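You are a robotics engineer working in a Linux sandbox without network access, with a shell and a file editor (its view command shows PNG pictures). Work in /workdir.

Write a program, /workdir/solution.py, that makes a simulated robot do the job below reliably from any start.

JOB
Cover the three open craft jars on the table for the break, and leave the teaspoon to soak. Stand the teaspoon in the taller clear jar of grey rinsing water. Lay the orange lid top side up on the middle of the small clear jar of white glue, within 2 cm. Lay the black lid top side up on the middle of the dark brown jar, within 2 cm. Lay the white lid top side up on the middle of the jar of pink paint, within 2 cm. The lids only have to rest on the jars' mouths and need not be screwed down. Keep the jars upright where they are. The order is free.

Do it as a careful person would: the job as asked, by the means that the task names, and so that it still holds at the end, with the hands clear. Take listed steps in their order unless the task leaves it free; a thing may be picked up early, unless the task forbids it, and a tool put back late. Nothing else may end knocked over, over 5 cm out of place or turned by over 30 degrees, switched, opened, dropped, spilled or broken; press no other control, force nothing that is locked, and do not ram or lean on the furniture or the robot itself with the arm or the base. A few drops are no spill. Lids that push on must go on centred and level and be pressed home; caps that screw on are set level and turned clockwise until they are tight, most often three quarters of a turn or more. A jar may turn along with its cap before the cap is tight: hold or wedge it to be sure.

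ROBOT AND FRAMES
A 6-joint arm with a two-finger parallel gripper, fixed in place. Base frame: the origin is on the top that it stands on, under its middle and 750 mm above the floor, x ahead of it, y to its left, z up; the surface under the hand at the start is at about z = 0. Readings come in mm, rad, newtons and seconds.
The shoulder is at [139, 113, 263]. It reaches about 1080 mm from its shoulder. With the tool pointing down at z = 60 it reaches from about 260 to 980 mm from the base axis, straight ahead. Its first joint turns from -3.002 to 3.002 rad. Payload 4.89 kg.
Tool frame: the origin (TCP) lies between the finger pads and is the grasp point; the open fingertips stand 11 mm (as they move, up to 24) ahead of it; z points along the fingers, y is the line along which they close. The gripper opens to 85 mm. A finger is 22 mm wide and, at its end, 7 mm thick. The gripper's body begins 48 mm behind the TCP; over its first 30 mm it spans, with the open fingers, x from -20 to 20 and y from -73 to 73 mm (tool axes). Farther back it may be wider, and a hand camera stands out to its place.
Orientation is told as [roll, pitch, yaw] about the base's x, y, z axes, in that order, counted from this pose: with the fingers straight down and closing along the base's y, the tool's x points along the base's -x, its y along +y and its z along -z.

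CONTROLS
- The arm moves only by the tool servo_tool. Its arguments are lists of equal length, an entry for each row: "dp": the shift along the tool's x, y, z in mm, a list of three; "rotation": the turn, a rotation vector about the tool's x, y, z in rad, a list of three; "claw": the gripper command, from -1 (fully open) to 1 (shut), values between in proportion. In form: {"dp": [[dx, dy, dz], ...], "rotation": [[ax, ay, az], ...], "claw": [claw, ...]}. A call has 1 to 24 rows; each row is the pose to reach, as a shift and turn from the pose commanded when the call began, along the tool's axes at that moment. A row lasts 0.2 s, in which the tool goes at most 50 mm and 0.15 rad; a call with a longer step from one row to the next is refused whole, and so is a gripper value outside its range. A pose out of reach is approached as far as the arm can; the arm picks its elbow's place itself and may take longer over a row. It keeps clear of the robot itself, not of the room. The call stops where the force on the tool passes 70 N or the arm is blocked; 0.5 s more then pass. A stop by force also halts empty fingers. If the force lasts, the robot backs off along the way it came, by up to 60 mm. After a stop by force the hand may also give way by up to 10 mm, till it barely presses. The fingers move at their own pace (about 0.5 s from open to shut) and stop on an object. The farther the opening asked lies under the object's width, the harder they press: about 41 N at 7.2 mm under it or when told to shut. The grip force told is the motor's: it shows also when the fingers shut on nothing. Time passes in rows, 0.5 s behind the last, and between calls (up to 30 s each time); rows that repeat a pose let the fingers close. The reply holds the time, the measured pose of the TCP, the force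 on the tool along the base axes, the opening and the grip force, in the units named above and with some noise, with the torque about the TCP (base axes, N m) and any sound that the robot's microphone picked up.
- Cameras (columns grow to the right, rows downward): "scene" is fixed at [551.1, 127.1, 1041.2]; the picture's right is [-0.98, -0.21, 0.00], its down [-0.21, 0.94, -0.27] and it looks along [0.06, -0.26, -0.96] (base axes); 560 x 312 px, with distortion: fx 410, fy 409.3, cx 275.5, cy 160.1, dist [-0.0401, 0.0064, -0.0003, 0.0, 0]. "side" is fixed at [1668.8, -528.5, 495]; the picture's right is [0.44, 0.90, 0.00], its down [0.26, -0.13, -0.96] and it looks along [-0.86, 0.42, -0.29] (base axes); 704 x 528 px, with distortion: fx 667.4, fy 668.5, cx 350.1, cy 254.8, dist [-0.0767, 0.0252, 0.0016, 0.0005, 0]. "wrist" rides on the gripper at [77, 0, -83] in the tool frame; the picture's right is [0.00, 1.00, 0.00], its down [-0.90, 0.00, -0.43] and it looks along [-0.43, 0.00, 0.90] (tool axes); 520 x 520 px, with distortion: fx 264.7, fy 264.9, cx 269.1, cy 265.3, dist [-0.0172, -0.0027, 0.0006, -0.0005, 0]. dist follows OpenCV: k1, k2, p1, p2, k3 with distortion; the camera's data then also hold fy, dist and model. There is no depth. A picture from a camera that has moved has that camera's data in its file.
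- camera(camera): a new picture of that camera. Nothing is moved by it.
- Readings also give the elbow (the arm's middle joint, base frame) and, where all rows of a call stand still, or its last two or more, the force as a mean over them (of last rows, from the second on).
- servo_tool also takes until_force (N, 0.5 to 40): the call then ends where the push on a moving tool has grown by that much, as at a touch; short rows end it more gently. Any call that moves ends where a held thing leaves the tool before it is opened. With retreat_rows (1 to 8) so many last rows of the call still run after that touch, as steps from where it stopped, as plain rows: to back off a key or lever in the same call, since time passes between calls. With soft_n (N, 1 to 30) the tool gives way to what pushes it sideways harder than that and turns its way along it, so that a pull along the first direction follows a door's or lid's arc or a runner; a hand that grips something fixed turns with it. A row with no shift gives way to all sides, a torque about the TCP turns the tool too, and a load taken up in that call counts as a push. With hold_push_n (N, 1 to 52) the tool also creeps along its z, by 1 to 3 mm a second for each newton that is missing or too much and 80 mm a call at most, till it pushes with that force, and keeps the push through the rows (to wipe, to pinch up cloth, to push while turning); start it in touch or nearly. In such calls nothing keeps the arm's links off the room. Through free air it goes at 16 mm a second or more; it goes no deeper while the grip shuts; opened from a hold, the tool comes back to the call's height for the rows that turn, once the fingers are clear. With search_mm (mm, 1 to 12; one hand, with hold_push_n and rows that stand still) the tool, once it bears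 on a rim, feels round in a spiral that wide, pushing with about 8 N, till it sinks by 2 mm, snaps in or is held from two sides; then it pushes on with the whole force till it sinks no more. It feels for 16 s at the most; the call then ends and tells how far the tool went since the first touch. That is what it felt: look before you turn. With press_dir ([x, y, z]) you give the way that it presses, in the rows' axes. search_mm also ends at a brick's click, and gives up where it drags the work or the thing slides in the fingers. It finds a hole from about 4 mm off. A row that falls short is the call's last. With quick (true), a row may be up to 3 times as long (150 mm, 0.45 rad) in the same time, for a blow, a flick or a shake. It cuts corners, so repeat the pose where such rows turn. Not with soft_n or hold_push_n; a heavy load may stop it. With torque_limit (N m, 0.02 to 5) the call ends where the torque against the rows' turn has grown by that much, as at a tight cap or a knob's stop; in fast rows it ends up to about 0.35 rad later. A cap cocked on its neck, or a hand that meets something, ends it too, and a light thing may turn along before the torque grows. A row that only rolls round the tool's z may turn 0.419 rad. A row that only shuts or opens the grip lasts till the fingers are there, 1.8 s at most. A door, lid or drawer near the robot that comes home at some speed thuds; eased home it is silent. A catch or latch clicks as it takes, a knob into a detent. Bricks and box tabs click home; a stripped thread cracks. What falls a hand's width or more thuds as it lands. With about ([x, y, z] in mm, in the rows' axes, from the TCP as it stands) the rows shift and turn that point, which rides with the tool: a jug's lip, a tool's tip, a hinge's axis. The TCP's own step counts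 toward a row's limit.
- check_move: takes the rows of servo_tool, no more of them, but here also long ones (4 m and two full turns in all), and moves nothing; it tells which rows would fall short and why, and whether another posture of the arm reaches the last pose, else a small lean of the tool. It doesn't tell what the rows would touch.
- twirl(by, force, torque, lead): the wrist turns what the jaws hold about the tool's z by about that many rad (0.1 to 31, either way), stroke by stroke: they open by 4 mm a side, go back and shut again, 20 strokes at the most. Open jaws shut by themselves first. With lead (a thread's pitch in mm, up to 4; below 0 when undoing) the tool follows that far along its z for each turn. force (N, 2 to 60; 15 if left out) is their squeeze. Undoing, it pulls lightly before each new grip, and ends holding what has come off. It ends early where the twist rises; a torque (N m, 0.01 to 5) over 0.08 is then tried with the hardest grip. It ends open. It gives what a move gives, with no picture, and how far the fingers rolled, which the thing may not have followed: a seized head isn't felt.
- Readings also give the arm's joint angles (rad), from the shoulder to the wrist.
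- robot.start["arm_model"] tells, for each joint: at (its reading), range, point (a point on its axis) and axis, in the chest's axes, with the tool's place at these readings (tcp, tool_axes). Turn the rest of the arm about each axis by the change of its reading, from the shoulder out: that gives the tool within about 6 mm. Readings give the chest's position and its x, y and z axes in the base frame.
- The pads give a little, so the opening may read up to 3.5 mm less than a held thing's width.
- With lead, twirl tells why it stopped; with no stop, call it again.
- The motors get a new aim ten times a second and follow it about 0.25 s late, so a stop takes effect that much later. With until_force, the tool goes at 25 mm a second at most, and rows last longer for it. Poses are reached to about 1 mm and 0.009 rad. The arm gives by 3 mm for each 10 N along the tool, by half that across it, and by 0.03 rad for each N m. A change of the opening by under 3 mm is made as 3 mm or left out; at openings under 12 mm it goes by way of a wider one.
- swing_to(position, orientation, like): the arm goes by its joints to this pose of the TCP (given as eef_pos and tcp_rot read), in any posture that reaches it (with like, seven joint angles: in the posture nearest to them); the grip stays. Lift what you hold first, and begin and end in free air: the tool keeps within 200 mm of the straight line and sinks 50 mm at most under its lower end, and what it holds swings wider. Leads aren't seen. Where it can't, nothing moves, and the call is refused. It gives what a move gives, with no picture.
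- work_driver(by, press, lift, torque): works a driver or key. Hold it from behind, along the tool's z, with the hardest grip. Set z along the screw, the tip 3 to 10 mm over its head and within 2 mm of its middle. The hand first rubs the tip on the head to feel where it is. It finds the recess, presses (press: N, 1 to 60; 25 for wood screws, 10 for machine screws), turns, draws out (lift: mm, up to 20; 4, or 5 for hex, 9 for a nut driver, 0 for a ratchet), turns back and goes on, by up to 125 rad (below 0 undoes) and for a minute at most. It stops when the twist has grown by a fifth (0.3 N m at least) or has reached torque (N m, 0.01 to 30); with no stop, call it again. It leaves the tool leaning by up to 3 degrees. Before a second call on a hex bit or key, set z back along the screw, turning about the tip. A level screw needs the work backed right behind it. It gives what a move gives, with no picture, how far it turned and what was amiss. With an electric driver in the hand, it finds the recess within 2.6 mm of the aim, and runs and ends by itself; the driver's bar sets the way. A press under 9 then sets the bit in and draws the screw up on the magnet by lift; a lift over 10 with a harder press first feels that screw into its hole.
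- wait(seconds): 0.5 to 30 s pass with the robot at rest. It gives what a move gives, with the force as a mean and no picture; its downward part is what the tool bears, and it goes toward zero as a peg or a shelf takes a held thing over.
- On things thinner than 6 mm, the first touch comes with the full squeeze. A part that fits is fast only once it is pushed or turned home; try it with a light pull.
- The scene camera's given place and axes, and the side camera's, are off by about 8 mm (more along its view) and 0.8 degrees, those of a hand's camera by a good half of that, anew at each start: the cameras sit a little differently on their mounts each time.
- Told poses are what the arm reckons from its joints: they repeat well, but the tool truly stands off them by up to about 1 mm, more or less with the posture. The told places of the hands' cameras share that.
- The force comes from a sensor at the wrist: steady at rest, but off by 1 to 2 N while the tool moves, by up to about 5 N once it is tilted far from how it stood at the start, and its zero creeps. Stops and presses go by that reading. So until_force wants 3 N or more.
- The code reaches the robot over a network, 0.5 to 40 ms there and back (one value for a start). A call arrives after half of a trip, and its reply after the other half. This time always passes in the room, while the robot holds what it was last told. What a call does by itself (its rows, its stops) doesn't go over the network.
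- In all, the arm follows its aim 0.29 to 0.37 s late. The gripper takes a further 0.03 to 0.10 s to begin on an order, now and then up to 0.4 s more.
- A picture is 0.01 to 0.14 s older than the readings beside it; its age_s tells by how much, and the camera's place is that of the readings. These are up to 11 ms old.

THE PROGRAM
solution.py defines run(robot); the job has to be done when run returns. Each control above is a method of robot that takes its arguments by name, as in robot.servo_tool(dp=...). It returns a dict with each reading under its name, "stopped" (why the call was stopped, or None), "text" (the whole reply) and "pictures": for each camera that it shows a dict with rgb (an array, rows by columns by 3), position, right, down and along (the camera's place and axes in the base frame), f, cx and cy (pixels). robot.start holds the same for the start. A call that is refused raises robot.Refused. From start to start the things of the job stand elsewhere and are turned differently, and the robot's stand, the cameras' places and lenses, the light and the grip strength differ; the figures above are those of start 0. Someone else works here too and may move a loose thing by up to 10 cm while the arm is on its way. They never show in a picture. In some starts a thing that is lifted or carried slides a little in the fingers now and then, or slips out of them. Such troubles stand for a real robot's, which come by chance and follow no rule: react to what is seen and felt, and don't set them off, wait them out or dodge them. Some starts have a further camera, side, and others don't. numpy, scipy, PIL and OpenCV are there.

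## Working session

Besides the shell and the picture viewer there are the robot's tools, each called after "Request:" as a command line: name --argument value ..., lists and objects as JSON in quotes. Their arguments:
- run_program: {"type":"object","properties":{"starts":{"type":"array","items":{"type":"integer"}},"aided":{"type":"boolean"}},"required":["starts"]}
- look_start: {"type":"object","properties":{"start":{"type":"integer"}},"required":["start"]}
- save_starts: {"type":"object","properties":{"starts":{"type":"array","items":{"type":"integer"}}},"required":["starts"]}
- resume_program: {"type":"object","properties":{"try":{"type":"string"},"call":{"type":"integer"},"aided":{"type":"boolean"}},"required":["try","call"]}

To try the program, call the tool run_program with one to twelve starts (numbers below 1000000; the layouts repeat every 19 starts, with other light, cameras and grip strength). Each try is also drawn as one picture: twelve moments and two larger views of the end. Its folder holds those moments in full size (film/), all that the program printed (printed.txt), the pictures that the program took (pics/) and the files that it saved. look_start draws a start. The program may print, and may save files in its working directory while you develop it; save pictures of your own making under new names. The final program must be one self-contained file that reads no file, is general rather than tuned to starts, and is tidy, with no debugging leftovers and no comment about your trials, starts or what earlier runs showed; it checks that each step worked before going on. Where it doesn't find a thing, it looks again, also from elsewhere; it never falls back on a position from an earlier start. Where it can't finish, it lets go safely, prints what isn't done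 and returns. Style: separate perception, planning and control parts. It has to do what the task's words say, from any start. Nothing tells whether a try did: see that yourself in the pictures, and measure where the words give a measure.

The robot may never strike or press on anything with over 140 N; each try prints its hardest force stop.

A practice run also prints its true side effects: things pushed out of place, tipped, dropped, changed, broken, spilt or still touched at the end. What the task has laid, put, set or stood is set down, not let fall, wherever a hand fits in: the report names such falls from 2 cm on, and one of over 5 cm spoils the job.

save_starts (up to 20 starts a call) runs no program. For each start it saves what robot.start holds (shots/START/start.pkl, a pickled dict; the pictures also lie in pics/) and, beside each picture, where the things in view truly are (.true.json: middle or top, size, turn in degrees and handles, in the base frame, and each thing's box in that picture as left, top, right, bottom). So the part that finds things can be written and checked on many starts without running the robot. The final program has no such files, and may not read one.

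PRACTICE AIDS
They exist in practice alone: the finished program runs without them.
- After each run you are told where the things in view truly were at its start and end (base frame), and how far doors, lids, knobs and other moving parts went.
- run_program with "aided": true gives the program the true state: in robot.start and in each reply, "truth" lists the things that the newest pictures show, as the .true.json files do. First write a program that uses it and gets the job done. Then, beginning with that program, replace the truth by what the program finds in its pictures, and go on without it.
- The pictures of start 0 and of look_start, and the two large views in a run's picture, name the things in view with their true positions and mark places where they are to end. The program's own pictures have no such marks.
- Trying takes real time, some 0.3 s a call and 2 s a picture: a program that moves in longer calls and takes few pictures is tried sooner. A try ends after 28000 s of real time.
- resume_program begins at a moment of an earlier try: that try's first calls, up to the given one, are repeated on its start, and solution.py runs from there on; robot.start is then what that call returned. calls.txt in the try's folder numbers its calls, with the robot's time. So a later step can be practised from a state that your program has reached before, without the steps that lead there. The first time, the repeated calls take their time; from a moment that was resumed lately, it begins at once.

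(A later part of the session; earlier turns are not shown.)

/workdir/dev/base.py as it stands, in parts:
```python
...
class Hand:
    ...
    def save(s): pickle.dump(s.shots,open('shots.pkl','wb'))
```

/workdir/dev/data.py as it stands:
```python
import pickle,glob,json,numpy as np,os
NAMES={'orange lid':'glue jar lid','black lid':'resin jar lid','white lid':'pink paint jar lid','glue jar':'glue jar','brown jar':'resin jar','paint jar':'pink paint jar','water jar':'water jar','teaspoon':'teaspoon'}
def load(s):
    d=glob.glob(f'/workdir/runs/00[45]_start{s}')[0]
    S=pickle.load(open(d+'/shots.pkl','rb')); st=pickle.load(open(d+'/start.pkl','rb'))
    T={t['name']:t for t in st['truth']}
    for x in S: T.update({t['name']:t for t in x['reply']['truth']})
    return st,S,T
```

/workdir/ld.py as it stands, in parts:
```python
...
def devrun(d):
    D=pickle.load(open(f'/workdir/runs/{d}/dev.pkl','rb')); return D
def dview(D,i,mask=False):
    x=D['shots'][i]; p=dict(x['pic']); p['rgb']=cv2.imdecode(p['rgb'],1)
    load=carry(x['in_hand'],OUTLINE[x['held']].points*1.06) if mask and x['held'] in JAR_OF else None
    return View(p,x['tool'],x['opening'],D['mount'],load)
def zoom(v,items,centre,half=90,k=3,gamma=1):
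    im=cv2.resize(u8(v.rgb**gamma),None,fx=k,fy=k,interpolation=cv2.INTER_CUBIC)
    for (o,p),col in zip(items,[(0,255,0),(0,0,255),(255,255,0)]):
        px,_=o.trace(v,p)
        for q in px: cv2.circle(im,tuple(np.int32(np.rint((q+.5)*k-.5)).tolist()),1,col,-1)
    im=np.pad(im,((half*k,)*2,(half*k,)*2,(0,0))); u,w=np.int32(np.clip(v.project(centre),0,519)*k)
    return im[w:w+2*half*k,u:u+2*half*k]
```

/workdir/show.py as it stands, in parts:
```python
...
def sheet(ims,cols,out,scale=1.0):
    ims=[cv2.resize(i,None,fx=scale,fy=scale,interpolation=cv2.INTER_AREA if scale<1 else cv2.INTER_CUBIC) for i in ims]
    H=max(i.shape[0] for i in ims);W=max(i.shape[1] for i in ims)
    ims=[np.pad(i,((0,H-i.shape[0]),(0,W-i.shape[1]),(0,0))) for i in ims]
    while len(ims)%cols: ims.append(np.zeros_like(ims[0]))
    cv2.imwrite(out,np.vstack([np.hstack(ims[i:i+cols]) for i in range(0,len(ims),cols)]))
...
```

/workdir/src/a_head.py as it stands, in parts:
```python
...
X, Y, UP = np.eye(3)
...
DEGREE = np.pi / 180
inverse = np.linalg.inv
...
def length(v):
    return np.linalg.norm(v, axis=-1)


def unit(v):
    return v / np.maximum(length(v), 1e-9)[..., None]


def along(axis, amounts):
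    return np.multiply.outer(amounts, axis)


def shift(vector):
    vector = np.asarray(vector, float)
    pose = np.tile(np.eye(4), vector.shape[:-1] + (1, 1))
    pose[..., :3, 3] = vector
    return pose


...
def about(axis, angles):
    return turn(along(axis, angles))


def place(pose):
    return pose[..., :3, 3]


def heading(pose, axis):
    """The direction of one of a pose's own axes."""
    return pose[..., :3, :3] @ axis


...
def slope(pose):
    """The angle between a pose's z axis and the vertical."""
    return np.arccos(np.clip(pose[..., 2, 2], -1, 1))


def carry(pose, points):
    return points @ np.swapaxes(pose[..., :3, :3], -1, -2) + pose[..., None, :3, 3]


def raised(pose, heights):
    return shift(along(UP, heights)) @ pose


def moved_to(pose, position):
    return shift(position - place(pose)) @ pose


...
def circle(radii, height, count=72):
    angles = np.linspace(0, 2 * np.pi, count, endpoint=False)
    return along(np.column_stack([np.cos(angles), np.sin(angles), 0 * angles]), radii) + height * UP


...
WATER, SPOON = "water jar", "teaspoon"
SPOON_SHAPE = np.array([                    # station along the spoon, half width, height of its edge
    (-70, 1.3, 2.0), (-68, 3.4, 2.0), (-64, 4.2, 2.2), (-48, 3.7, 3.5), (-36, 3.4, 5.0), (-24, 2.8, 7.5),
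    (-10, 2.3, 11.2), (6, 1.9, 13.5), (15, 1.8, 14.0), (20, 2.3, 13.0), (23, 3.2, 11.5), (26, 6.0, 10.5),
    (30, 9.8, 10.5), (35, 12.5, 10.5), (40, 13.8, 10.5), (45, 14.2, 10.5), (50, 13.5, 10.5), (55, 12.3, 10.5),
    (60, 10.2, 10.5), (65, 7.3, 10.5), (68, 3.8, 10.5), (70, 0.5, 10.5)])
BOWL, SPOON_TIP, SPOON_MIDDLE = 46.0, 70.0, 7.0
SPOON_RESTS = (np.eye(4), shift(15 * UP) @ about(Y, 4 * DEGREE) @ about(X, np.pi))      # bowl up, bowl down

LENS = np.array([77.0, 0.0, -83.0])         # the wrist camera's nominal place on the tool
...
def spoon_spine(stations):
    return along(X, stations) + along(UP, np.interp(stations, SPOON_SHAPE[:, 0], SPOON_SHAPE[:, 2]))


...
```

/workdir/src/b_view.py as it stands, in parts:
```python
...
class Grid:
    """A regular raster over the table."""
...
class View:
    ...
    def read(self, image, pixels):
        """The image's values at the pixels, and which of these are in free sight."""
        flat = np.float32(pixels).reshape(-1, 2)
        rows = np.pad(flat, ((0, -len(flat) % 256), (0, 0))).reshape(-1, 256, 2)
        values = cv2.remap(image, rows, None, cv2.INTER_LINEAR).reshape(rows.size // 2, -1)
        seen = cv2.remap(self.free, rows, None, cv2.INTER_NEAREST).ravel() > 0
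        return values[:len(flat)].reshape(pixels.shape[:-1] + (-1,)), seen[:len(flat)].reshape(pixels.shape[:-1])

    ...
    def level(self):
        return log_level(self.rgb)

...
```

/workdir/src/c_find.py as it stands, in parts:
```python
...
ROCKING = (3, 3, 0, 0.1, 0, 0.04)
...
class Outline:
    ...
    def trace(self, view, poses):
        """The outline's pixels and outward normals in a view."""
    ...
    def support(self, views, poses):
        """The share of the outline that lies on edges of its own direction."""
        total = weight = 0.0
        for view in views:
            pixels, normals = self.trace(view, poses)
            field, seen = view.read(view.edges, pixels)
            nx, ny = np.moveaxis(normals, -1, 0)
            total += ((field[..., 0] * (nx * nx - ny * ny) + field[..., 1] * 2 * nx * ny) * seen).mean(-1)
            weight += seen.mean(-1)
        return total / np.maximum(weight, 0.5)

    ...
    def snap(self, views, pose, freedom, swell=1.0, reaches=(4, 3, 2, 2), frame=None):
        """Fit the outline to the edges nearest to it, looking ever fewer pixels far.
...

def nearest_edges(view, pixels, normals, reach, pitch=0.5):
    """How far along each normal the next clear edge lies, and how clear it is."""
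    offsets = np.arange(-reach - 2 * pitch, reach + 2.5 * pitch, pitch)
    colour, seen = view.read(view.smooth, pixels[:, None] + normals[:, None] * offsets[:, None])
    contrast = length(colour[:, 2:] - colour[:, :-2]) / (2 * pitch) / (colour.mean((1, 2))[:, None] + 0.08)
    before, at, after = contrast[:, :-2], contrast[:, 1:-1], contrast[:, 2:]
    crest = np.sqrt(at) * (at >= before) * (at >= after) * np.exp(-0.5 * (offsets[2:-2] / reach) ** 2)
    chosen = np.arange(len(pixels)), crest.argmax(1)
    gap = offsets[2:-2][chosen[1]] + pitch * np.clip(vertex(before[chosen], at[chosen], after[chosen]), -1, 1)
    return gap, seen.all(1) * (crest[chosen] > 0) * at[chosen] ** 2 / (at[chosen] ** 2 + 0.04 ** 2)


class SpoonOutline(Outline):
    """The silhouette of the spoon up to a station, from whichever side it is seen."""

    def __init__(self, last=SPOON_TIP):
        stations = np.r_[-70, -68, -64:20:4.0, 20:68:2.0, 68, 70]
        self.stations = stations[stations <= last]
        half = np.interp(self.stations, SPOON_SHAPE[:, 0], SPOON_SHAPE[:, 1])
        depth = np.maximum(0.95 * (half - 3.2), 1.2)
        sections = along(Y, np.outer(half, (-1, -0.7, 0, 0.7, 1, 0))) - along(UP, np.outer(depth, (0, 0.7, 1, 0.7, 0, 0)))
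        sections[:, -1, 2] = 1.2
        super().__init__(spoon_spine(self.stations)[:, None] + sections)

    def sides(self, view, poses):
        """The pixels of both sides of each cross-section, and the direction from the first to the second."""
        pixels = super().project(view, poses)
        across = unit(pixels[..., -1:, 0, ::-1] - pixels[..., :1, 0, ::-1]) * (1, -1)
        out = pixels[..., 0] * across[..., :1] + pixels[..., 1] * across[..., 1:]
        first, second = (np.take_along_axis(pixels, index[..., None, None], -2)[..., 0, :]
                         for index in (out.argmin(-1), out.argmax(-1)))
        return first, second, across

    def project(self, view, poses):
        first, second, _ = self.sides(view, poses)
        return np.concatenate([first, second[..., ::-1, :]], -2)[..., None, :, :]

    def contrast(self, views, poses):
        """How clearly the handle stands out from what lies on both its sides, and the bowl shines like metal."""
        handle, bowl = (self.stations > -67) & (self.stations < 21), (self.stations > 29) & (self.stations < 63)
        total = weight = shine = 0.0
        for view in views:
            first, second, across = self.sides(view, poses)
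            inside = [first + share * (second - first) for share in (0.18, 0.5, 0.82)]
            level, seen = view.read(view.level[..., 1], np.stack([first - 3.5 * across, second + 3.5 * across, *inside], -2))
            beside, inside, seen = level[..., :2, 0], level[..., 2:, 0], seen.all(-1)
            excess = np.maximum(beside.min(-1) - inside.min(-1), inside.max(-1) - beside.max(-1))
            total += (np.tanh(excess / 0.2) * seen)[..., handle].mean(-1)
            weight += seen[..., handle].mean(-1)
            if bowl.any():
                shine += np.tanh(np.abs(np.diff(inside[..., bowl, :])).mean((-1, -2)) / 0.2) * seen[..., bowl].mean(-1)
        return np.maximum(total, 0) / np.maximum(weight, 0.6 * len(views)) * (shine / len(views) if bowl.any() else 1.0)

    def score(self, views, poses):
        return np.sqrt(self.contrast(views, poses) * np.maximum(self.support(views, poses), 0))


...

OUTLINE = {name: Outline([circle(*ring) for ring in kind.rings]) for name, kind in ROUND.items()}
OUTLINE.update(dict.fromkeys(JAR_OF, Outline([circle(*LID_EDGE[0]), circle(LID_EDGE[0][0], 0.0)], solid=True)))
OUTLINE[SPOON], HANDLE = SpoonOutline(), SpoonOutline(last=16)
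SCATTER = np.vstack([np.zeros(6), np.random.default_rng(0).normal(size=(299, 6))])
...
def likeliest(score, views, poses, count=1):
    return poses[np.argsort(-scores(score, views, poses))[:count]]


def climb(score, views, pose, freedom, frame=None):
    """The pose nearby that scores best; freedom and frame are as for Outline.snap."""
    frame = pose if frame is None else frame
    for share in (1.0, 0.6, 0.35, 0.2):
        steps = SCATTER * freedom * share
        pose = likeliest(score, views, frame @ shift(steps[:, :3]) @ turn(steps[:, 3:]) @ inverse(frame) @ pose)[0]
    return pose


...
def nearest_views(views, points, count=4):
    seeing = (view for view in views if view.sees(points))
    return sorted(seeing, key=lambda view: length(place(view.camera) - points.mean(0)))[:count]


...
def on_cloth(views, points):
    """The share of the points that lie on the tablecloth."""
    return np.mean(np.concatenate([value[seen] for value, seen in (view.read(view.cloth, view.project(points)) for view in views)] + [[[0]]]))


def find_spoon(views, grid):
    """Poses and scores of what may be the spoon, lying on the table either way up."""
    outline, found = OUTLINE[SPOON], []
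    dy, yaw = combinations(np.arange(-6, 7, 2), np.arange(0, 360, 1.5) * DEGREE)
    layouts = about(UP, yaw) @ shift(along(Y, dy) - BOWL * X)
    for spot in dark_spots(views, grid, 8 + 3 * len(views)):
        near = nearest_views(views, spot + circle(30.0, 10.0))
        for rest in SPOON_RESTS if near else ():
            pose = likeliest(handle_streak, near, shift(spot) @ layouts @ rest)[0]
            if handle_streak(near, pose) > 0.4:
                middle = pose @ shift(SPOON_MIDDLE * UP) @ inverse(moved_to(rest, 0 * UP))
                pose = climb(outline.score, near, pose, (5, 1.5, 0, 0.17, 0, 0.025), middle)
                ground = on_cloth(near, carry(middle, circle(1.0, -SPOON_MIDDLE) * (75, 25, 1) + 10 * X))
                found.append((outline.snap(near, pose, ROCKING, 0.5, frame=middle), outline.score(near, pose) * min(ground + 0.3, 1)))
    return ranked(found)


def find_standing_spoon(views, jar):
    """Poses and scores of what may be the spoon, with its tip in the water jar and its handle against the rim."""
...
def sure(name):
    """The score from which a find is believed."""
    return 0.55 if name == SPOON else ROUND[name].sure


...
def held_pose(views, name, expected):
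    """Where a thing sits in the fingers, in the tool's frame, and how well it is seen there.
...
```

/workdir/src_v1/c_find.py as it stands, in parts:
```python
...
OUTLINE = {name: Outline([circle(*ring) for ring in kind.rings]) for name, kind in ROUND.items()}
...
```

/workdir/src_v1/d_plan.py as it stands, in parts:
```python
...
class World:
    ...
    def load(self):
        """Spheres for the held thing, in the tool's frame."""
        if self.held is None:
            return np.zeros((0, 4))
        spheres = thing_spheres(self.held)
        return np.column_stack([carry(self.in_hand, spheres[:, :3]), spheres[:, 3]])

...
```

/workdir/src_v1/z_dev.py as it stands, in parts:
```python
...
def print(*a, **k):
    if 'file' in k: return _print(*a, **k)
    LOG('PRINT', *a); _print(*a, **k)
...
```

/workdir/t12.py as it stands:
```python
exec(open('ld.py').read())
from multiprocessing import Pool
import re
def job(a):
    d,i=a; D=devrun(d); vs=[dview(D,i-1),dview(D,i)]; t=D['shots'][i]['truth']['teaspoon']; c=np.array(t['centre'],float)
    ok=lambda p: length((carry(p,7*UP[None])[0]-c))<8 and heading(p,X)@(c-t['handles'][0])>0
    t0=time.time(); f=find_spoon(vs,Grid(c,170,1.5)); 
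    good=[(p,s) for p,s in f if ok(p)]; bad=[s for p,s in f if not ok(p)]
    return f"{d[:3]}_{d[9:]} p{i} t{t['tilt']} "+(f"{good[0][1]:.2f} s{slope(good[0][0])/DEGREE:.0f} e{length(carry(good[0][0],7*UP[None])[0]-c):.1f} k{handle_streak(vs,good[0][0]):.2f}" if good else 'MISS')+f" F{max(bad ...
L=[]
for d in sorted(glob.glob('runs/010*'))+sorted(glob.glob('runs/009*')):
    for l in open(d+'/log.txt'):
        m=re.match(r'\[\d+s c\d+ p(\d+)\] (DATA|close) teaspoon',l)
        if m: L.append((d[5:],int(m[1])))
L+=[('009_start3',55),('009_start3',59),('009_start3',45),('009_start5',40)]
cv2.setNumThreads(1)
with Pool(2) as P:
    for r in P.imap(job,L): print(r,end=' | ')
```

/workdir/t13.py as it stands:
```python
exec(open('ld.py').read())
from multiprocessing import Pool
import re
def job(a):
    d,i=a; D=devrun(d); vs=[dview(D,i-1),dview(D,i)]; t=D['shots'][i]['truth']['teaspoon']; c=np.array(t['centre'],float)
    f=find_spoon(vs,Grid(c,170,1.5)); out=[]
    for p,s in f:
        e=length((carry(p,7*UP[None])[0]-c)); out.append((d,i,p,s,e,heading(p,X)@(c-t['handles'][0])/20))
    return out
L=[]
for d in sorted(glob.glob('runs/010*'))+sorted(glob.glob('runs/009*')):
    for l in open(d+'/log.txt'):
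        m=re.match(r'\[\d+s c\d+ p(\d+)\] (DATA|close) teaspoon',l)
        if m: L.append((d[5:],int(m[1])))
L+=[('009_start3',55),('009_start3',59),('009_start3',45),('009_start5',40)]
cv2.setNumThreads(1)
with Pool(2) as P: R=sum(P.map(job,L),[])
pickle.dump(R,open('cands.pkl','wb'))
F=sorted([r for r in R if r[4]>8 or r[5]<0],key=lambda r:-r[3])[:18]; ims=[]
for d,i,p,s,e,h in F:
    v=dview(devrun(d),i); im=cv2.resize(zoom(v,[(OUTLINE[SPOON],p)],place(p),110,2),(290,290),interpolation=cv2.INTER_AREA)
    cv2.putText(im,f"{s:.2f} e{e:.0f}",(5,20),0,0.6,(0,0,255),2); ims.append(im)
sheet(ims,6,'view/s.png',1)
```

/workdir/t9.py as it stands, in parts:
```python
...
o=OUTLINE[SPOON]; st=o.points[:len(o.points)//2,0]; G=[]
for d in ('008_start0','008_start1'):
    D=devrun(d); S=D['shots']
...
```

View /workdir/view/s.png

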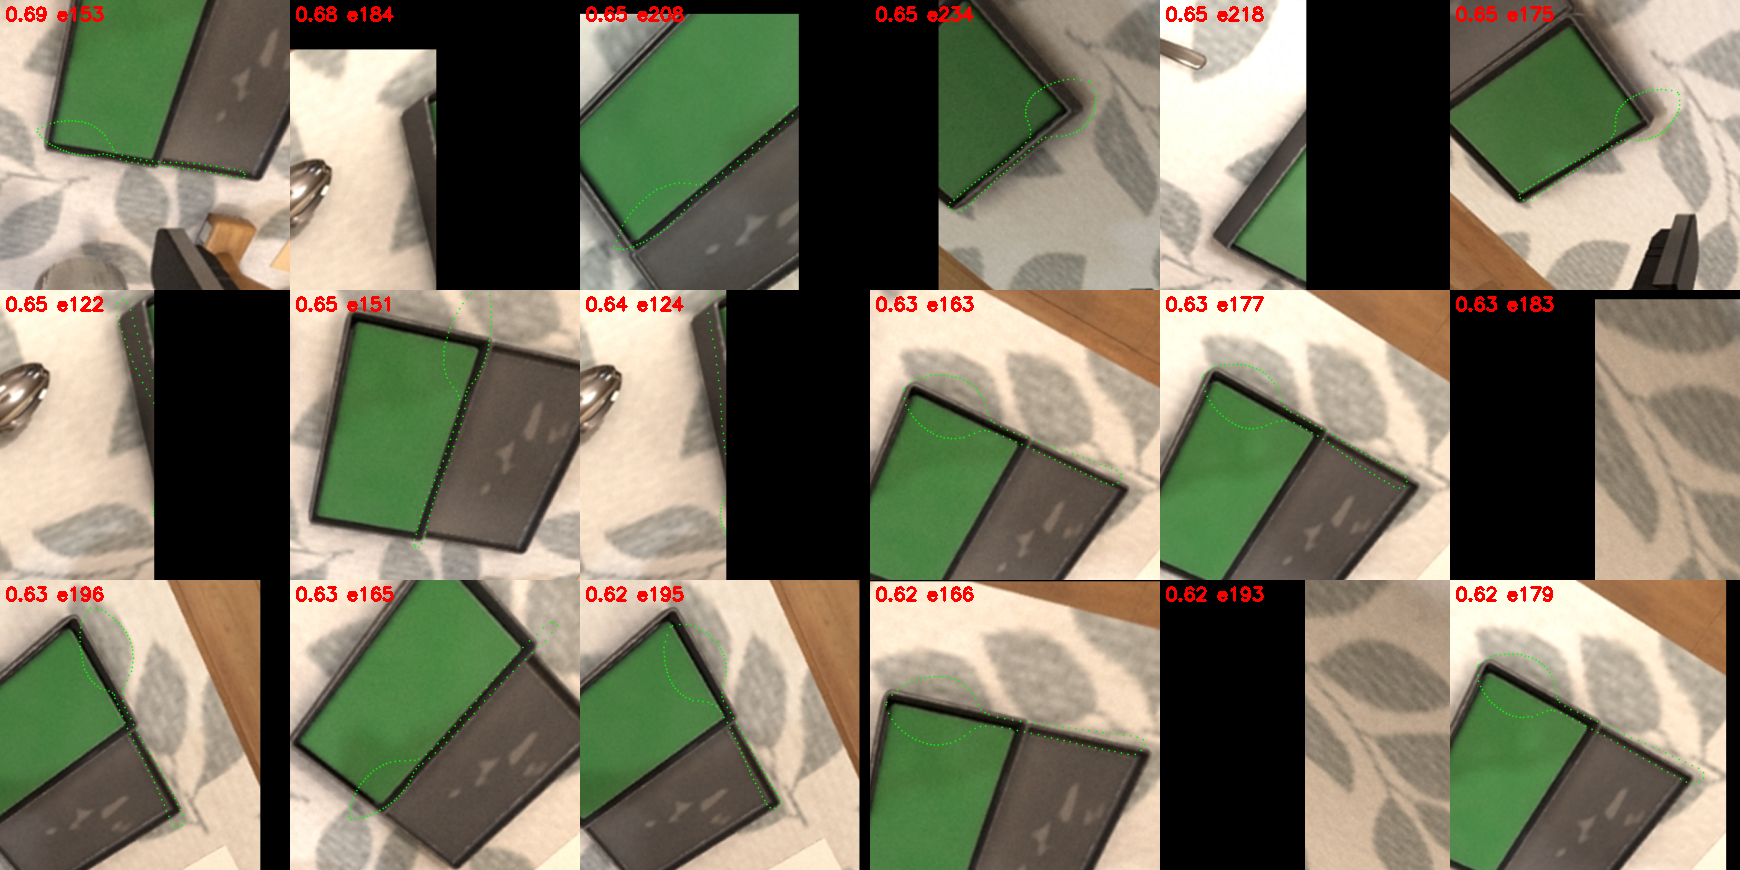

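```bash
cd /workdir && cat > t14.py <<'EOF'
exec(open('ld.py').read())
R=pickle.load(open('cands.pkl','rb')); o=OUTLINE[SPOON]; st=o.stations; H=(st>-67)&(st<21); B=(st>25)&(st<69); B2=(st>29)&(st<63)
rows=[]; last=None
for d,i,p,s,e,h in R:
    if last!=(d,i): D=devrun(d); vs=[dview(D,i-1),dview(D,i)]; last=(d,i)
    true=e<3.3 and h>0
    if not true and e<8 and h>0: continue
    near=nearest_views(vs,carry(p,spoon_spine(np.array([46.])))[0]+circle(30.,0))or vs
    F=[]
    for v in near:
        px,n=o.trace(v,p); f,seen=v.read(v.edges,px); nx,ny=n.T; a=(f[:,0]*(nx*nx-ny*ny)+f[:,1]*2*nx*ny)*seen; a=np.array([a[:len(st)],a[len(st):][::-1]])
        first,second,across=o.sides(v,p); ins=[first+k*(second-first) for k in (.18,.5,.82)]
        lv,seen=v.read(v.level[...,1],np.stack([first-3.5*across,second+3.5*across,*ins],-2)); lv=lv[...,0]; seen=seen.all(-1); be,ins=lv[:,:2],lv[:,2:]
        ex=np.maximum(be.min(-1)-ins.min(-1),ins.max(-1)-be.max(-1))
        sides=[carry(p,spoon_spine(np.arange(-60,20,4.))+k*13*Y) for k in (-1,1)]
        F.append([a[:,H].mean(),a[0,B].mean(),a[1,B].mean(),(np.tanh(ex/.2)*seen)[H].mean(),np.tanh(np.abs(np.diff(ins[B2])).mean()/.2),(np.tanh((be.min(-1)-ins[:,::2].max(-1))/.2)*seen)[B2].mean(),(np.tanh((be-ins.min(-1)[:,None])/.3)*seen[:,None])[B2].mean(0).min(),*[on_cloth([v],q) for q in sides]])
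    F=np.mean(F,0); rows.append([true,F[0],min(F[1:3]),np.mean(F[1:3]),F[3],F[4],F[5],F[6],min(F[7:9]),s,len(near)])
A=np.array(rows); np.save('feat.npy',A); T=A[:,0]>0; print(T.sum(),(~T).sum())
for k,n in enumerate('handle_sup bowl_min bowl_mean excess shine bowl_dark bowl_darkest cloth score'.split(),1): print(n,np.percentile(A[T,k],[0,5,50]),np.percentile(A[~T,k],[50,90,99,100]))
A=np.maximum(A,0)
for n,v in dict(a=(A[:,1]*A[:,2]*A[:,4]*A[:,5])**.25,b=(A[:,1]*A[:,2]*A[:,4]*A[:,7])**.25,c=(A[:,1]*A[:,3]*A[:,4]*A[:,7])**.25,d=(A[:,1]*A[:,2]*A[:,4]*A[:,5]*A[:,7])**.2,e=(A[:,1]*A[:,2]**2*A[:,4]*A[:,5]*A[:,7])**(1/6)).items():
    for m,w in (('',v),('cloth',v*np.minimum(A[:,8]+.4,1))): print(n,m,np.sort(w[T])[:4],np.median(w[T]).round(2),np.sort(w[~T])[-4:])
EOF
python3 t14.py
```

```text
120 622
handle_sup [0.37 0.44 0.73] [0.47 0.69 0.85 0.89]
bowl_min [0.16 0.28 0.61] [-0.04  0.14  0.35  0.79]
bowl_mean [0.37 0.47 0.71] [0.07 0.27 0.45 0.81]
excess [0.45 0.51 0.79] [0.28 0.81 0.98 0.99]
shine [0.82 0.92 0.96] [0.9  0.98 1.   1.  ]
bowl_dark [-0.67 -0.55  0.1 ] [-0.79 -0.23  0.17  0.44]
bowl_darkest [-0.22  0.24  0.73] [0.13 0.77 0.99 1.  ]
cloth [0.76 0.93 0.95] [0.   0.86 0.95 0.95]
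score [0.46 0.54 0.73] [0.23 0.55 0.65 0.69]
a  [0.5  0.52 0.52 0.55] 0.74 [0.55 0.55 0.58 0.6 ]
a cloth [0.5  0.52 0.52 0.55] 0.74 [0.55 0.55 0.55 0.58]
b  [0.   0.12 0.21 0.38] 0.68 [0.53 0.54 0.55 0.57]
b cloth [0.   0.12 0.21 0.38] 0.68 [0.53 0.54 0.55 0.57]
c  [0.   0.13 0.23 0.45] 0.7 [0.58 0.6  0.6  0.64]
c cloth [0.   0.13 0.23 0.45] 0.7 [0.57 0.57 0.6  0.64]
d  [0.   0.18 0.28 0.46] 0.73 [0.59 0.6  0.61 0.63]
d cloth [0.   0.18 0.28 0.46] 0.73 [0.59 0.6  0.61 0.63]
e  [0.   0.2  0.28 0.4 ] 0.7 [0.5  0.52 0.54 0.6 ]
e cloth [0.   0.2  0.28 0.4 ] 0.7 [0.5  0.52 0.54 0.6 ]
```

```bash
cd /workdir && python3 - <<'EOF'
p='/workdir/src/c_find.py'; s=open(p).read()
s=s.replace('''            pixels, normals = self.trace(view, poses)
            field, seen = view.read(view.edges, pixels)
            nx, ny = np.moveaxis(normals, -1, 0)
            total += ((field[..., 0] * (nx * nx - ny * ny) + field[..., 1] * 2 * nx * ny) * seen).mean(-1)
            weight += seen.mean(-1)
''','''            agreement, seen = edge_agreement(view, view.edges, *self.trace(view, poses))
            total += agreement.mean(-1)
            weight += seen.mean(-1)
''')
s=s.replace('''def nearest_edges(''','''def edge_agreement(view, edges, pixels, normals):
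    """How well an edge field matches these normals, from -1 to 1, and which of the pixels are in sight."""
    field, seen = view.read(edges, pixels)
    nx, ny = np.moveaxis(normals, -1, 0)
    return (field[..., 0] * (nx * nx - ny * ny) + field[..., 1] * 2 * nx * ny) * seen, seen


def nearest_edges(''')
a=s.index('class SpoonOutline'); b=s.index('OUTLINE = {')
s=s[:a]+'''class SpoonOutline(Outline):
    """The silhouette of the spoon or of its handle alone, from whichever side it is seen."""

    def __init__(self, with_bowl):
        stations = np.r_[-70, -68, -64:20:4.0, np.r_[20:68:2.0, 68, 70] if with_bowl else []]
        self.handle, self.bowl = (stations > -67) & (stations < 21), (stations > 27) & (stations < 67)
        half = np.interp(stations, SPOON_SHAPE[:, 0], SPOON_SHAPE[:, 1])
        depth = np.maximum(0.95 * (half - 3.2), 1.2)
        sections = along(Y, np.outer(half, (-1, -0.7, 0, 0.7, 1, 0))) - along(UP, np.outer(depth, (0, 0.7, 1, 0.7, 0, 0)))
        sections[:, -1, 2] = 1.2
        super().__init__(spoon_spine(stations)[:, None] + sections)

    def project(self, view, poses):
        """The outermost pixel of each cross-section, up one side and down the other."""
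        pixels = super().project(view, poses)
        axis = pixels[..., -1:, :1, :] - pixels[..., :1, :1, :]
        out = pixels[..., 0] * axis[..., 1] - pixels[..., 1] * axis[..., 0]
        first, second = (np.take_along_axis(pixels, index[..., None, None], -2)[..., 0, :]
                         for index in (out.argmin(-1), out.argmax(-1)))
        return np.concatenate([first, second[..., ::-1, :]], -2)[..., None, :, :]

    def score(self, views, poses):
        """High only if both sides show as edges, the handle stands out from the ground and the bowl gleams."""
        def sides(values, axis):
            first, second = np.split(values, 2, axis)
            return first, np.flip(second, axis)

        total = weight = 0.0
        for view in views:
            pixels, normals = self.trace(view, poses)
            edges = sides(edge_agreement(view, view.edges, pixels, normals)[0], -1)
            first, second = sides(pixels, -2)
            samples = [*sides(pixels + 3.5 * normals, -2), *(first + share * (second - first) for share in (0.18, 0.5, 0.82))]
            level, seen = view.read(view.level[..., 1], np.stack(samples))
            beside, inside = level[:2, ..., 0], level[2:, ..., 0]
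            excess = np.maximum(beside.min(0) - inside.min(0), inside.max(0) - beside.max(0))
            gleam = np.abs(np.diff(inside, axis=0)).mean(0)
            total += np.stack([np.mean(edges, 0), np.tanh(excess / 0.2), *edges, np.tanh(gleam / 0.2)]) * seen.all(0)
            weight += seen.all(0)
        parts = [self.handle] * 2 + [self.bowl] * 3
        shares = [values[..., part].mean(-1) / np.maximum(weight[..., part].mean(-1), 0.5 * len(views))
                  for values, part in zip(total, parts) if part.any()]
        return np.exp(np.log(np.maximum(shares, 0.02)).mean(0))


def handle_streak(views, poses):
    """How well strong edges run along the spoon's handle; forgives an error of a few pixels."""
    total = 0.0
    for view in views:
        pixels = view.project(carry(poses, spoon_spine(np.arange(-66, 19, 6.0))))
        across = unit(pixels[..., -1:, ::-1] - pixels[..., :1, ::-1]) * (1, -1)
        total += np.sqrt(np.maximum(edge_agreement(view, view.streaks, pixels, across)[0], 0)).mean(-1)
    return total / len(views)


'''+s[b:]
s=s.replace("SpoonOutline(), SpoonOutline(last=16)","SpoonOutline(with_bowl=True), SpoonOutline(with_bowl=False)")
s=s.replace("for share in (1.0, 0.6, 0.35, 0.2):","for share in (1.0, 0.8, 0.5, 0.3, 0.2):")
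s=s.replace("(5, 1.5, 0, 0.17, 0, 0.025)","(6, 1.5, 0, 0.17, 0, 0.025)").replace("handle_streak(near, pose) > 0.4","handle_streak(near, pose) > 0.35")
open(p,'w').write(s)
s=open('/workdir/t12.py').read()
s=s.replace("if not ok(p)]","if length(carry(p,7*UP[None])[0]-c)>30 or heading(p,X)@(c-t['handles'][0])<0]").replace(" k{handle_streak(vs,good[0][0]):.2f}","")
open('/workdir/t12.py','w').write(s)
EOF
time OMP_NUM_THREADS=1 python3 t12.py
```

```text
010_0 p12 t0 0.83 s3 e1.9 F0.41 | 010_0 p17 t18 0.72 s161 e4.9 F0.41 | 010_0 p22 t176 0.70 s169 e2.8 F0.52 | 010_0 p27 t176 0.72 s169 e4.1 F0.50 | 010_0 p31 t13 0.73 s7 e0.9 F0.55 | 010_0 p36 t18 0.85 s18 e1.7 F0.49 | 010_0 p41 t5 0.86 s2 e1.9 F0.44 | 010_15 p12 t0 0.80 s1 e2.2 F0.40 | 010_15 p16 t0 0.81 s3 e1.3 F0.41 | 010_15 p21 t13 0.85 s15 e2.1 F0.59 | 010_15 p26 t13 0.79 s14 e1.6 F0.52 | 010_15 p31 t13 0.78 s2 e2.1 F0.54 | 010_15 p36 t13 0.83 s16 e1.7 F0.60 | 010_15 p41 t13 0.78 s13 e1.6 F0.51 | 010_5 p12 t0 0.82 s1 e0.7 F0.54 | 010_5 p17 t13 0.77 s15 e0.8 F0.50 | 010_5 p22 t13 0.74 s14 e0.5 F0.51 | 010_5 p26 t13 0.80 s11 e0.6 F0.50 | 010_5 p31 t18 0.79 s14 e1.1 F0.59 | 010_5 p35 t13 0.78 s20 e1.0 F0.42 | 010_5 p40 t18 0.78 s14 e0.7 F0.43 | 010_6 p12 t0 0.81 s3 e0.5 F0.48 | 010_6 p17 t18 0.86 s13 e1.8 F0.38 | 010_6 p22 t13 0.81 s18 e2.4 F0.52 | 010_6 p27 t18 0.80 s20 e1.9 F0.44 | 010_6 p32 t13 0.78 s23 e2.7 F0.48 | 010_6 p37 t18 0.86 s13 e2.1 F0.45 | 010_6 p42 t18 0.87 s15 e2.4 F0.41 | 009_11 p51 t0 0.81 s3 e0.9 F0.72 | 009_11 p55 t13 0.87 s14 e1.3 F0.56 | 009_11 p58 t13 0.87 s16 e0.8 F0.61 | 009_11 p66 t13 0.86 s16 e1.3 F0.55 | 009_15 p36 t0 0.80 s0 e2.0 F0.37 | 009_15 p39 t0 0.72 s2 e1.8 F0.43 | 009_3 p36 t0 0.63 s1 e4.2 F0.43 | 009_3 p40 t13 0.80 s17 e2.5 F0.39 | 009_3 p42 t13 0.80 s13 e2.1 F0.45 | 009_3 p49 t13 0.79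 s5 e3.4 F0.48 | 009_3 p53 t18 0.71 s15 e1.8 F0.48 | 009_3 p74 t18 0.84 s18 e2.2 F0.39 | 009_4 p36 t0 0.76 s4 e1.7 F0.41 | 009_4 p40 t13 0.83 s17 e1.6 F0.50 | 009_4 p42 t13 0.76 s12 e2.1 F0.44 | 009_5 p36 t0 0.80 s1 e0.6 F0.55 | 009_5 p68 t13 0.81 s15 e0.8 F0.48 | 009_6 p36 t0 0.80 s3 e0.7 F0.52 | 009_6 p40 t0 0.78 s3 e2.3 F0.41 | 009_7 p36 t0 0.74 s4 e1.1 F0.39 | 009_7 p39 t13 0.73 s16 e1.2 F0.42 | 009_8 p36 t0 0.73 s4 e0.1 F0.76 | 009_8 p39 t5 0.76 s2 e0.8 F0.53 | 009_3 p55 t18 0.84 s17 e2.2 F0.53 | 009_3 p59 t18 0.85 s15 e2.1 F0.51 | 009_3 p45 t13 0.79 s25 e1.4 F0.40 | 009_5 p40 t13 0.75 s17 e0.4 F0.42 | 
real	0m58.340s
user	1m50.303s
sys	0m1.879s
```

```bash
cd /workdir && python3 - <<'EOF'
p='/workdir/src/a_head.py'; s=open(p).read()
s=s.replace('''SPOON_RESTS = (np.eye(4), shift(15 * UP) @ about(Y, 4 * DEGREE) @ about(X, np.pi))      # bowl up, bowl down
''','''SPOON_RESTS = (shift(along(UP, [7, 7, 7, 8])) @ about(Y, np.array([0, 0, 0, 4]) * DEGREE)      # level, rocked, bowl down
               @ about(X, np.array([0, 15, -15, 180]) * DEGREE) @ shift(-SPOON_MIDDLE * UP))
''')
open(p,'w').write(s)
p='/workdir/src/c_find.py'; s=open(p).read()
s=s.replace('''            pose = likeliest(handle_streak, near, shift(spot) @ layouts @ rest)[0]
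            if handle_streak(near, pose) > 0.35:
                middle = pose @ shift(SPOON_MIDDLE * UP) @ inverse(moved_to(rest, 0 * UP))
                pose = climb(outline.score, near, pose, (6, 1.5, 0, 0.17, 0, 0.025), middle)
''','''            poses = likeliest(handle_streak, near, shift(spot) @ layouts @ rest, 30)
            pose = likeliest(outline.score, near, (poses[:, None] @ shift(along(X, np.arange(-12, 13, 3)))).reshape(-1, 4, 4))[0]
            if outline.score(near, pose) > 0.35:
                middle = raised(pose @ inverse(rest), SPOON_MIDDLE)
                pose = climb(outline.score, near, pose, (3, 1.2, 0, 0.06, 0, 0.02), middle)
''').replace("for share in (1.0, 0.8, 0.5, 0.3, 0.2):","for share in (1.0, 0.6, 0.35, 0.2):")
open(p,'w').write(s)
s=open('/workdir/t13.py').read().replace("if r[4]>8 or","if r[4]>30 or").replace("[:18]","[:12]").replace("v=dview(devrun(d),i); im","D=devrun(d); v=nearest_views([dview(D,i-1),dview(D,i)],place(p)+circle(60.,0))or[dview(D,i)]; n=len(v); v=v[0]; im").replace('e{e:.0f}"','e{e:.0f} n{n}"')
s+='''
import collections; G=collections.defaultdict(list)
for r in R: G[r[:2]].append(r)
best=[max([r for r in g if r[4]<30 and r[5]>0],key=lambda r:r[3],default=(0,0,np.eye(4),0,0)) for g in G.values()]
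print('true',np.sort([r[3] for r in best]).round(2)[:12],'err',np.sort([r[4] for r in best]).round(1)[-8:],'flipped',[(r[0],r[1]) for r in best if slope(r[2])>1.5])
'''
open('/workdir/t13.py','w').write(s)
EOF
time OMP_NUM_THREADS=1 python3 t13.py
```

```text
true [0.71 0.71 0.72 0.72 0.73 0.73 0.74 0.74 0.75 0.76 0.76 0.77] err [2.3 2.3 2.3 2.3 2.3 2.4 2.5 3.5] flipped [('010_start0', 22), ('010_start0', 27)]
real	1m14.168s
user	2m18.315s
sys	0m1.657s
```

View /workdir/view/s.png

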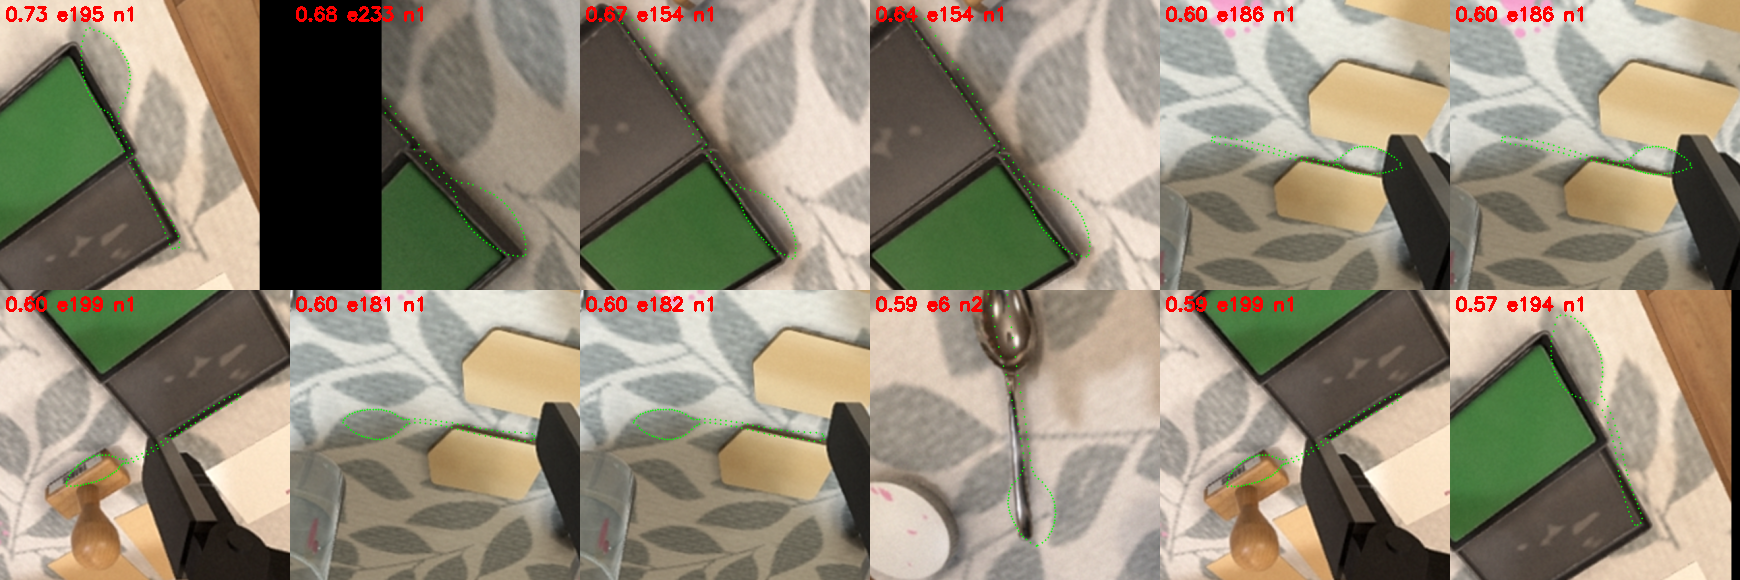

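```bash
cd /workdir && python3 - <<'EOF'
p='/workdir/src/c_find.py'; s=open(p).read()
s=s.replace('''                ground = on_cloth(near, carry(middle, circle(1.0, -SPOON_MIDDLE) * (75, 25, 1) + 10 * X))
                found.append((outline.snap(near, pose, ROCKING, 0.5, frame=middle), outline.score(near, pose) * min(ground + 0.3, 1)))
''','''                ground = min(on_cloth(near, carry(pose, spoon_spine(np.arange(-60, 20, 4)) + side * Y)) for side in (-13, 13))
                found.append((outline.snap(near, pose, ROCKING, 0.5, frame=middle), outline.score(near, pose) * (0.8 + 0.2 * ground)))
''').replace("return 0.55 if name == SPOON","return 0.6 if name == SPOON")
open(p,'w').write(s)
EOF
cat > t15.py <<'EOF'
exec(open('ld.py').read())
from multiprocessing import Pool
import re
cv2.setNumThreads(1)
def survey(d):
    D=devrun(d); n=int(re.search(r'p(\d+)\] survey',open(f'runs/{d}/log.txt').read())[1])+1
    vs=[dview(D,i) for i in range(n)]; c=np.array(D['shots'][n-1]['truth']['teaspoon']['centre'],float); t0=time.time()
    f=find_spoon(vs,Grid([place(v.camera) for v in vs],250,1.5)); e=lambda p: length(carry(p,7*UP[None])[0]-c)
    return f"{d[9:]}: {max([s for p,s in f if e(p)<5],default=0):.2f}/{max([s for p,s in f if e(p)>25],default=0):.2f} {time.time()-t0:.0f}s"
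def jar(a):
    d,i=a; D=devrun(d); vs=[dview(D,i-1),dview(D,i)]; T=D['shots'][i]['truth']; c=np.array(T['teaspoon']['centre'],float); t0=time.time()
    f=find_standing_spoon(vs,D['shots'][i]['things'][WATER])
    return f"{d[:3]}_{d[9:]} p{i} z{c[2]:.0f}: "+(f"{f[0][1]:.2f} e{length(carry(f[0][0],7*UP[None])[0]-c):.0f}" if f else '-')+f" {time.time()-t0:.0f}s"
def held(a):
    d,i=a; D=devrun(d); x=D['shots'][i]; v=dview(D,i); t=x['truth']['teaspoon']; c=np.array(t['centre'],float); t0=time.time()
    p,s=held_pose([v],SPOON,x['in_hand']); w=x['tool']@p
    return f"{d[:3]}_{d[9:]} p{i}: {s:.2f} e{length(carry(w,7*UP[None])[0]-c):.0f} dt{slope(w)/DEGREE-t['tilt']:.0f}"
ds=[d[5:] for d in sorted(glob.glob('runs/00[89]*'))]
J=[(d,len(devrun(d)['shots'])-1) for d in ds if d!='009_start5']+[('009_start5',75)]
N=[]
for d in ds:
    for l in open(f'runs/{d}/log.txt'):
        m=re.match(r'\[\d+s c\d+ p(\d+)\] close water',l)
        if m: N.append((d,int(m[1])))
Hs=[(d,i) for d in ds+['010_start0','010_start15'] for i,x in enumerate(devrun(d)['shots']) if x['held']==SPOON]
with Pool(2) as P:
    if 's' in sys.argv[1]: print(' | '.join(P.map(survey,ds)))
    if 'j' in sys.argv[1]: print(' | '.join(P.map(jar,J))); print('NEG',' | '.join(P.map(jar,N)))
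    if 'h' in sys.argv[1]: print(' | '.join(P.map(held,Hs)))
EOF
time OMP_NUM_THREADS=1 python3 t15.py sjh
```

```text
0: 0.78/0.65 10s | 1: 0.69/0.63 9s | 11: 0.84/0.56 8s | 15: 0.77/0.57 9s | 3: 0.73/0.61 7s | 4: 0.75/0.65 6s | 5: 0.71/0.68 6s | 6: 0.78/0.59 5s | 7: 0.78/0.51 6s | 8: 0.75/0.67 7s
008_0 p46 z59: 0.93 e3 0s | 008_1 p46 z59: 0.85 e3 0s | 009_11 p73 z69: 0.63 e3 0s | 009_15 p46 z63: 0.94 e5 0s | 009_3 p81 z59: 0.96 e2 0s | 009_4 p49 z61: 0.74 e2 0s | 009_6 p47 z66: 0.82 e5 0s | 009_7 p46 z59: 0.96 e2 0s | 009_8 p46 z59: 0.94 e4 0s | 009_5 p75 z62: - 0s
NEG 008_0 p42 z161: 0.50 e98 0s | 008_1 p42 z162: 0.47 e114 0s | 009_11 p69 z136: 0.50 e74 0s | 009_15 p42 z161: 0.42 e145 0s | 009_3 p77 z162: 0.59 e139 0s | 009_4 p45 z161: 0.51 e111 0s | 009_5 p71 z159: 0.52 e110 0s | 009_6 p43 z162: 0.52 e103 0s | 009_7 p42 z161: 0.48 e139 0s | 009_8 p42 z161: 0.52 e136 0s
008_0 p41: 0.82 e11 dt102 | 008_0 p42: 0.83 e3 dt-0 | 008_0 p43: 0.71 e14 dt1 | 008_0 p44: 0.42 e13 dt15 | 008_1 p41: 0.82 e3 dt106 | 008_1 p42: 0.75 e7 dt103 | 008_1 p43: 0.72 e1 dt51 | 008_1 p44: 0.45 e7 dt20 | 009_11 p68: 0.86 e12 dt7 | 009_11 p69: 0.89 e20 dt6 | 009_11 p70: 0.67 e21 dt1 | 009_11 p71: 0.41 e13 dt3 | 009_15 p41: 0.84 e7 dt-4 | 009_15 p42: 0.80 e5 dt-4 | 009_15 p43: 0.77 e2 dt-2 | 009_15 p44: 0.36 e16 dt36 | 009_3 p76: 0.77 e18 dt8 | 009_3 p77: 0.81 e19 dt5 | 009_3 p78: 0.84 e23 dt-0 | 009_3 p79: 0.50 e8 dt11 | 009_4 p44: 0.76 e3 dt1 | 009_4 p45: 0.74 e9 dt8 | 009_4 p46: 0.78 e11 dt45 | 009_4 p47: 0.43 e8 dt2 | 009_5 p70: 0.75 e17 dt11 | 009_5 p71: 0.83 e14 dt9 | 009_5 p72: 0.76 e15 dt2 | 009_6 p42: 0.91 e2 dt1 | 009_6 p43: 0.91 e3 dt2 | 009_6 p44: 0.77 e10 dt7 | 009_6 p45: 0.44 e11 dt15 | 009_7 p41: 0.79 e14 dt96 | 009_7 p42: 0.79 e10 dt103 | 009_7 p43: 0.76 e16 dt38 | 009_7 p44: 0.53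 e17 dt10 | 009_8 p41: 0.74 e3 dt3 | 009_8 p42: 0.85 e7 dt-4 | 009_8 p43: 0.84 e2 dt-0 | 009_8 p44: 0.32 e6 dt85 | 010_0 p14: 0.89 e1 dt-3 | 010_0 p15: 0.86 e7 dt-1 | 010_0 p19: 0.89 e13 dt-1 | 010_0 p20: 0.85 e15 dt-1 | 010_0 p24: 0.78 e5 dt-165 | 010_0 p25: 0.87 e14 dt-125 | 010_0 p33: 0.77 e14 dt-5 | 010_0 p34: 0.79 e4 dt3 | 010_0 p38: 0.80 e3 dt-13 | 010_0 p39: 0.75 e16 dt-9 | 010_0 p43: 0.91 e1 dt1 | 010_0 p44: 0.84 e1 dt0 | 010_15 p18: 0.53 e2 dt169 | 010_15 p19: 0.50 e3 dt150 | 010_15 p23: 0.75 e17 dt-7 | 010_15 p24: 0.65 e10 dt83 | 010_15 p28: 0.75 e6 dt-7 | 010_15 p29: 0.80 e15 dt13 | 010_15 p33: 0.78 e5 dt-6 | 010_15 p34: 0.73 e17 dt-12 | 010_15 p38: 0.82 e15 dt-8 | 010_15 p39: 0.79 e11 dt114 | 010_15 p43: 0.68 e19 dt5 | 010_15 p44: 0.78 e23 dt8
real	0m59.996s
user	1m43.628s
sys	0m1.583s
```

```bash
cd /workdir && cat > t11.py <<'EOF'
exec(open('ld.py').read())
import re
ims=[]; o=OUTLINE[SPOON]
for d,i in (('009_start3',76),('010_start0',39),('009_start11',69),('010_start15',23)):
    D=devrun(d); x=D['shots'][i]; v=dview(D,i); t=x['truth']['teaspoon']; c=np.array(t['centre'],float)
    p,s=held_pose([v],SPOON,x['in_hand']); ct=carry(inverse(x['tool']),c[None])[0]; ht=carry(inverse(x['tool']),np.array(t['handles'],float))[0]
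    print(d,i,'true centre',ct,'dir',unit(ct-ht),'| prior',carry(x['in_hand'],7*UP[None])[0],heading(x['in_hand'],X),'| fit',carry(p,7*UP[None])[0],heading(p,X))
    im=cv2.resize(zoom(v,[(o,x['tool']@p),(o,x['tool']@x['in_hand'])],carry(x['tool']@p,20*X[None])[0],130,3),(440,440),interpolation=cv2.INTER_AREA); ims.append(im)
for d in ('008_start0','009_start5','009_start8','009_start4'):
    D=devrun(d); n=int(re.search(r'p(\d+)\] survey',open(f'runs/{d}/log.txt').read())[1])+1
    vs=[dview(D,i) for i in range(n)]; c=np.array(D['shots'][n-1]['truth']['teaspoon']['centre'],float)
    f=[(p,s) for p,s in find_spoon(vs,Grid([place(v.camera) for v in vs],250,1.5)) if length(place(p)-c)>25]; p=f[0][0]
    near=nearest_views(vs,carry(p,46*X[None])[0]+circle(30.,10)); im=cv2.resize(zoom(near[0],[(o,p)],place(p),80,4),(440,440),interpolation=cv2.INTER_AREA)
    cv2.putText(im,f"{f[0][1]:.2f} n{len(near)} {place(p).round()}",(5,20),0,0.6,(0,0,255),2); ims.append(im)
sheet(ims,4,'view/s.png',1)
EOF
python3 t11.py
```

```text
009_start3 76 true centre [19.19 -0.49 40.3 ] dir [ 0.81 -0.04  0.59] | prior [19.85  0.   41.26] [0.79 0.   0.62] | fit [18.47  0.43 58.02] [0.65 0.01 0.76]
010_start0 39 true centre [18.86 -1.06 42.19] dir [ 0.76 -0.02  0.65] | prior [19.34 -0.04 41.32] [ 0.79 -0.    0.61] | fit [14.87  0.31 58.06] [ 0.77 -0.    0.64]
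009_start11 69 true centre [27.24  3.07 24.94] dir [0.97 0.16 0.17] | prior [27.79  0.01 28.47] [ 0.97 -0.    0.26] | fit [28.65  5.   44.46] [0.89 0.19 0.41]
010_start15 23 true centre [18.55  0.65 39.15] dir [0.79 0.03 0.61] | prior [19.65 -0.02 41.02] [ 0.79 -0.    0.61] | fit [15.43  0.04 55.54] [ 0.78 -0.01  0.63]
```

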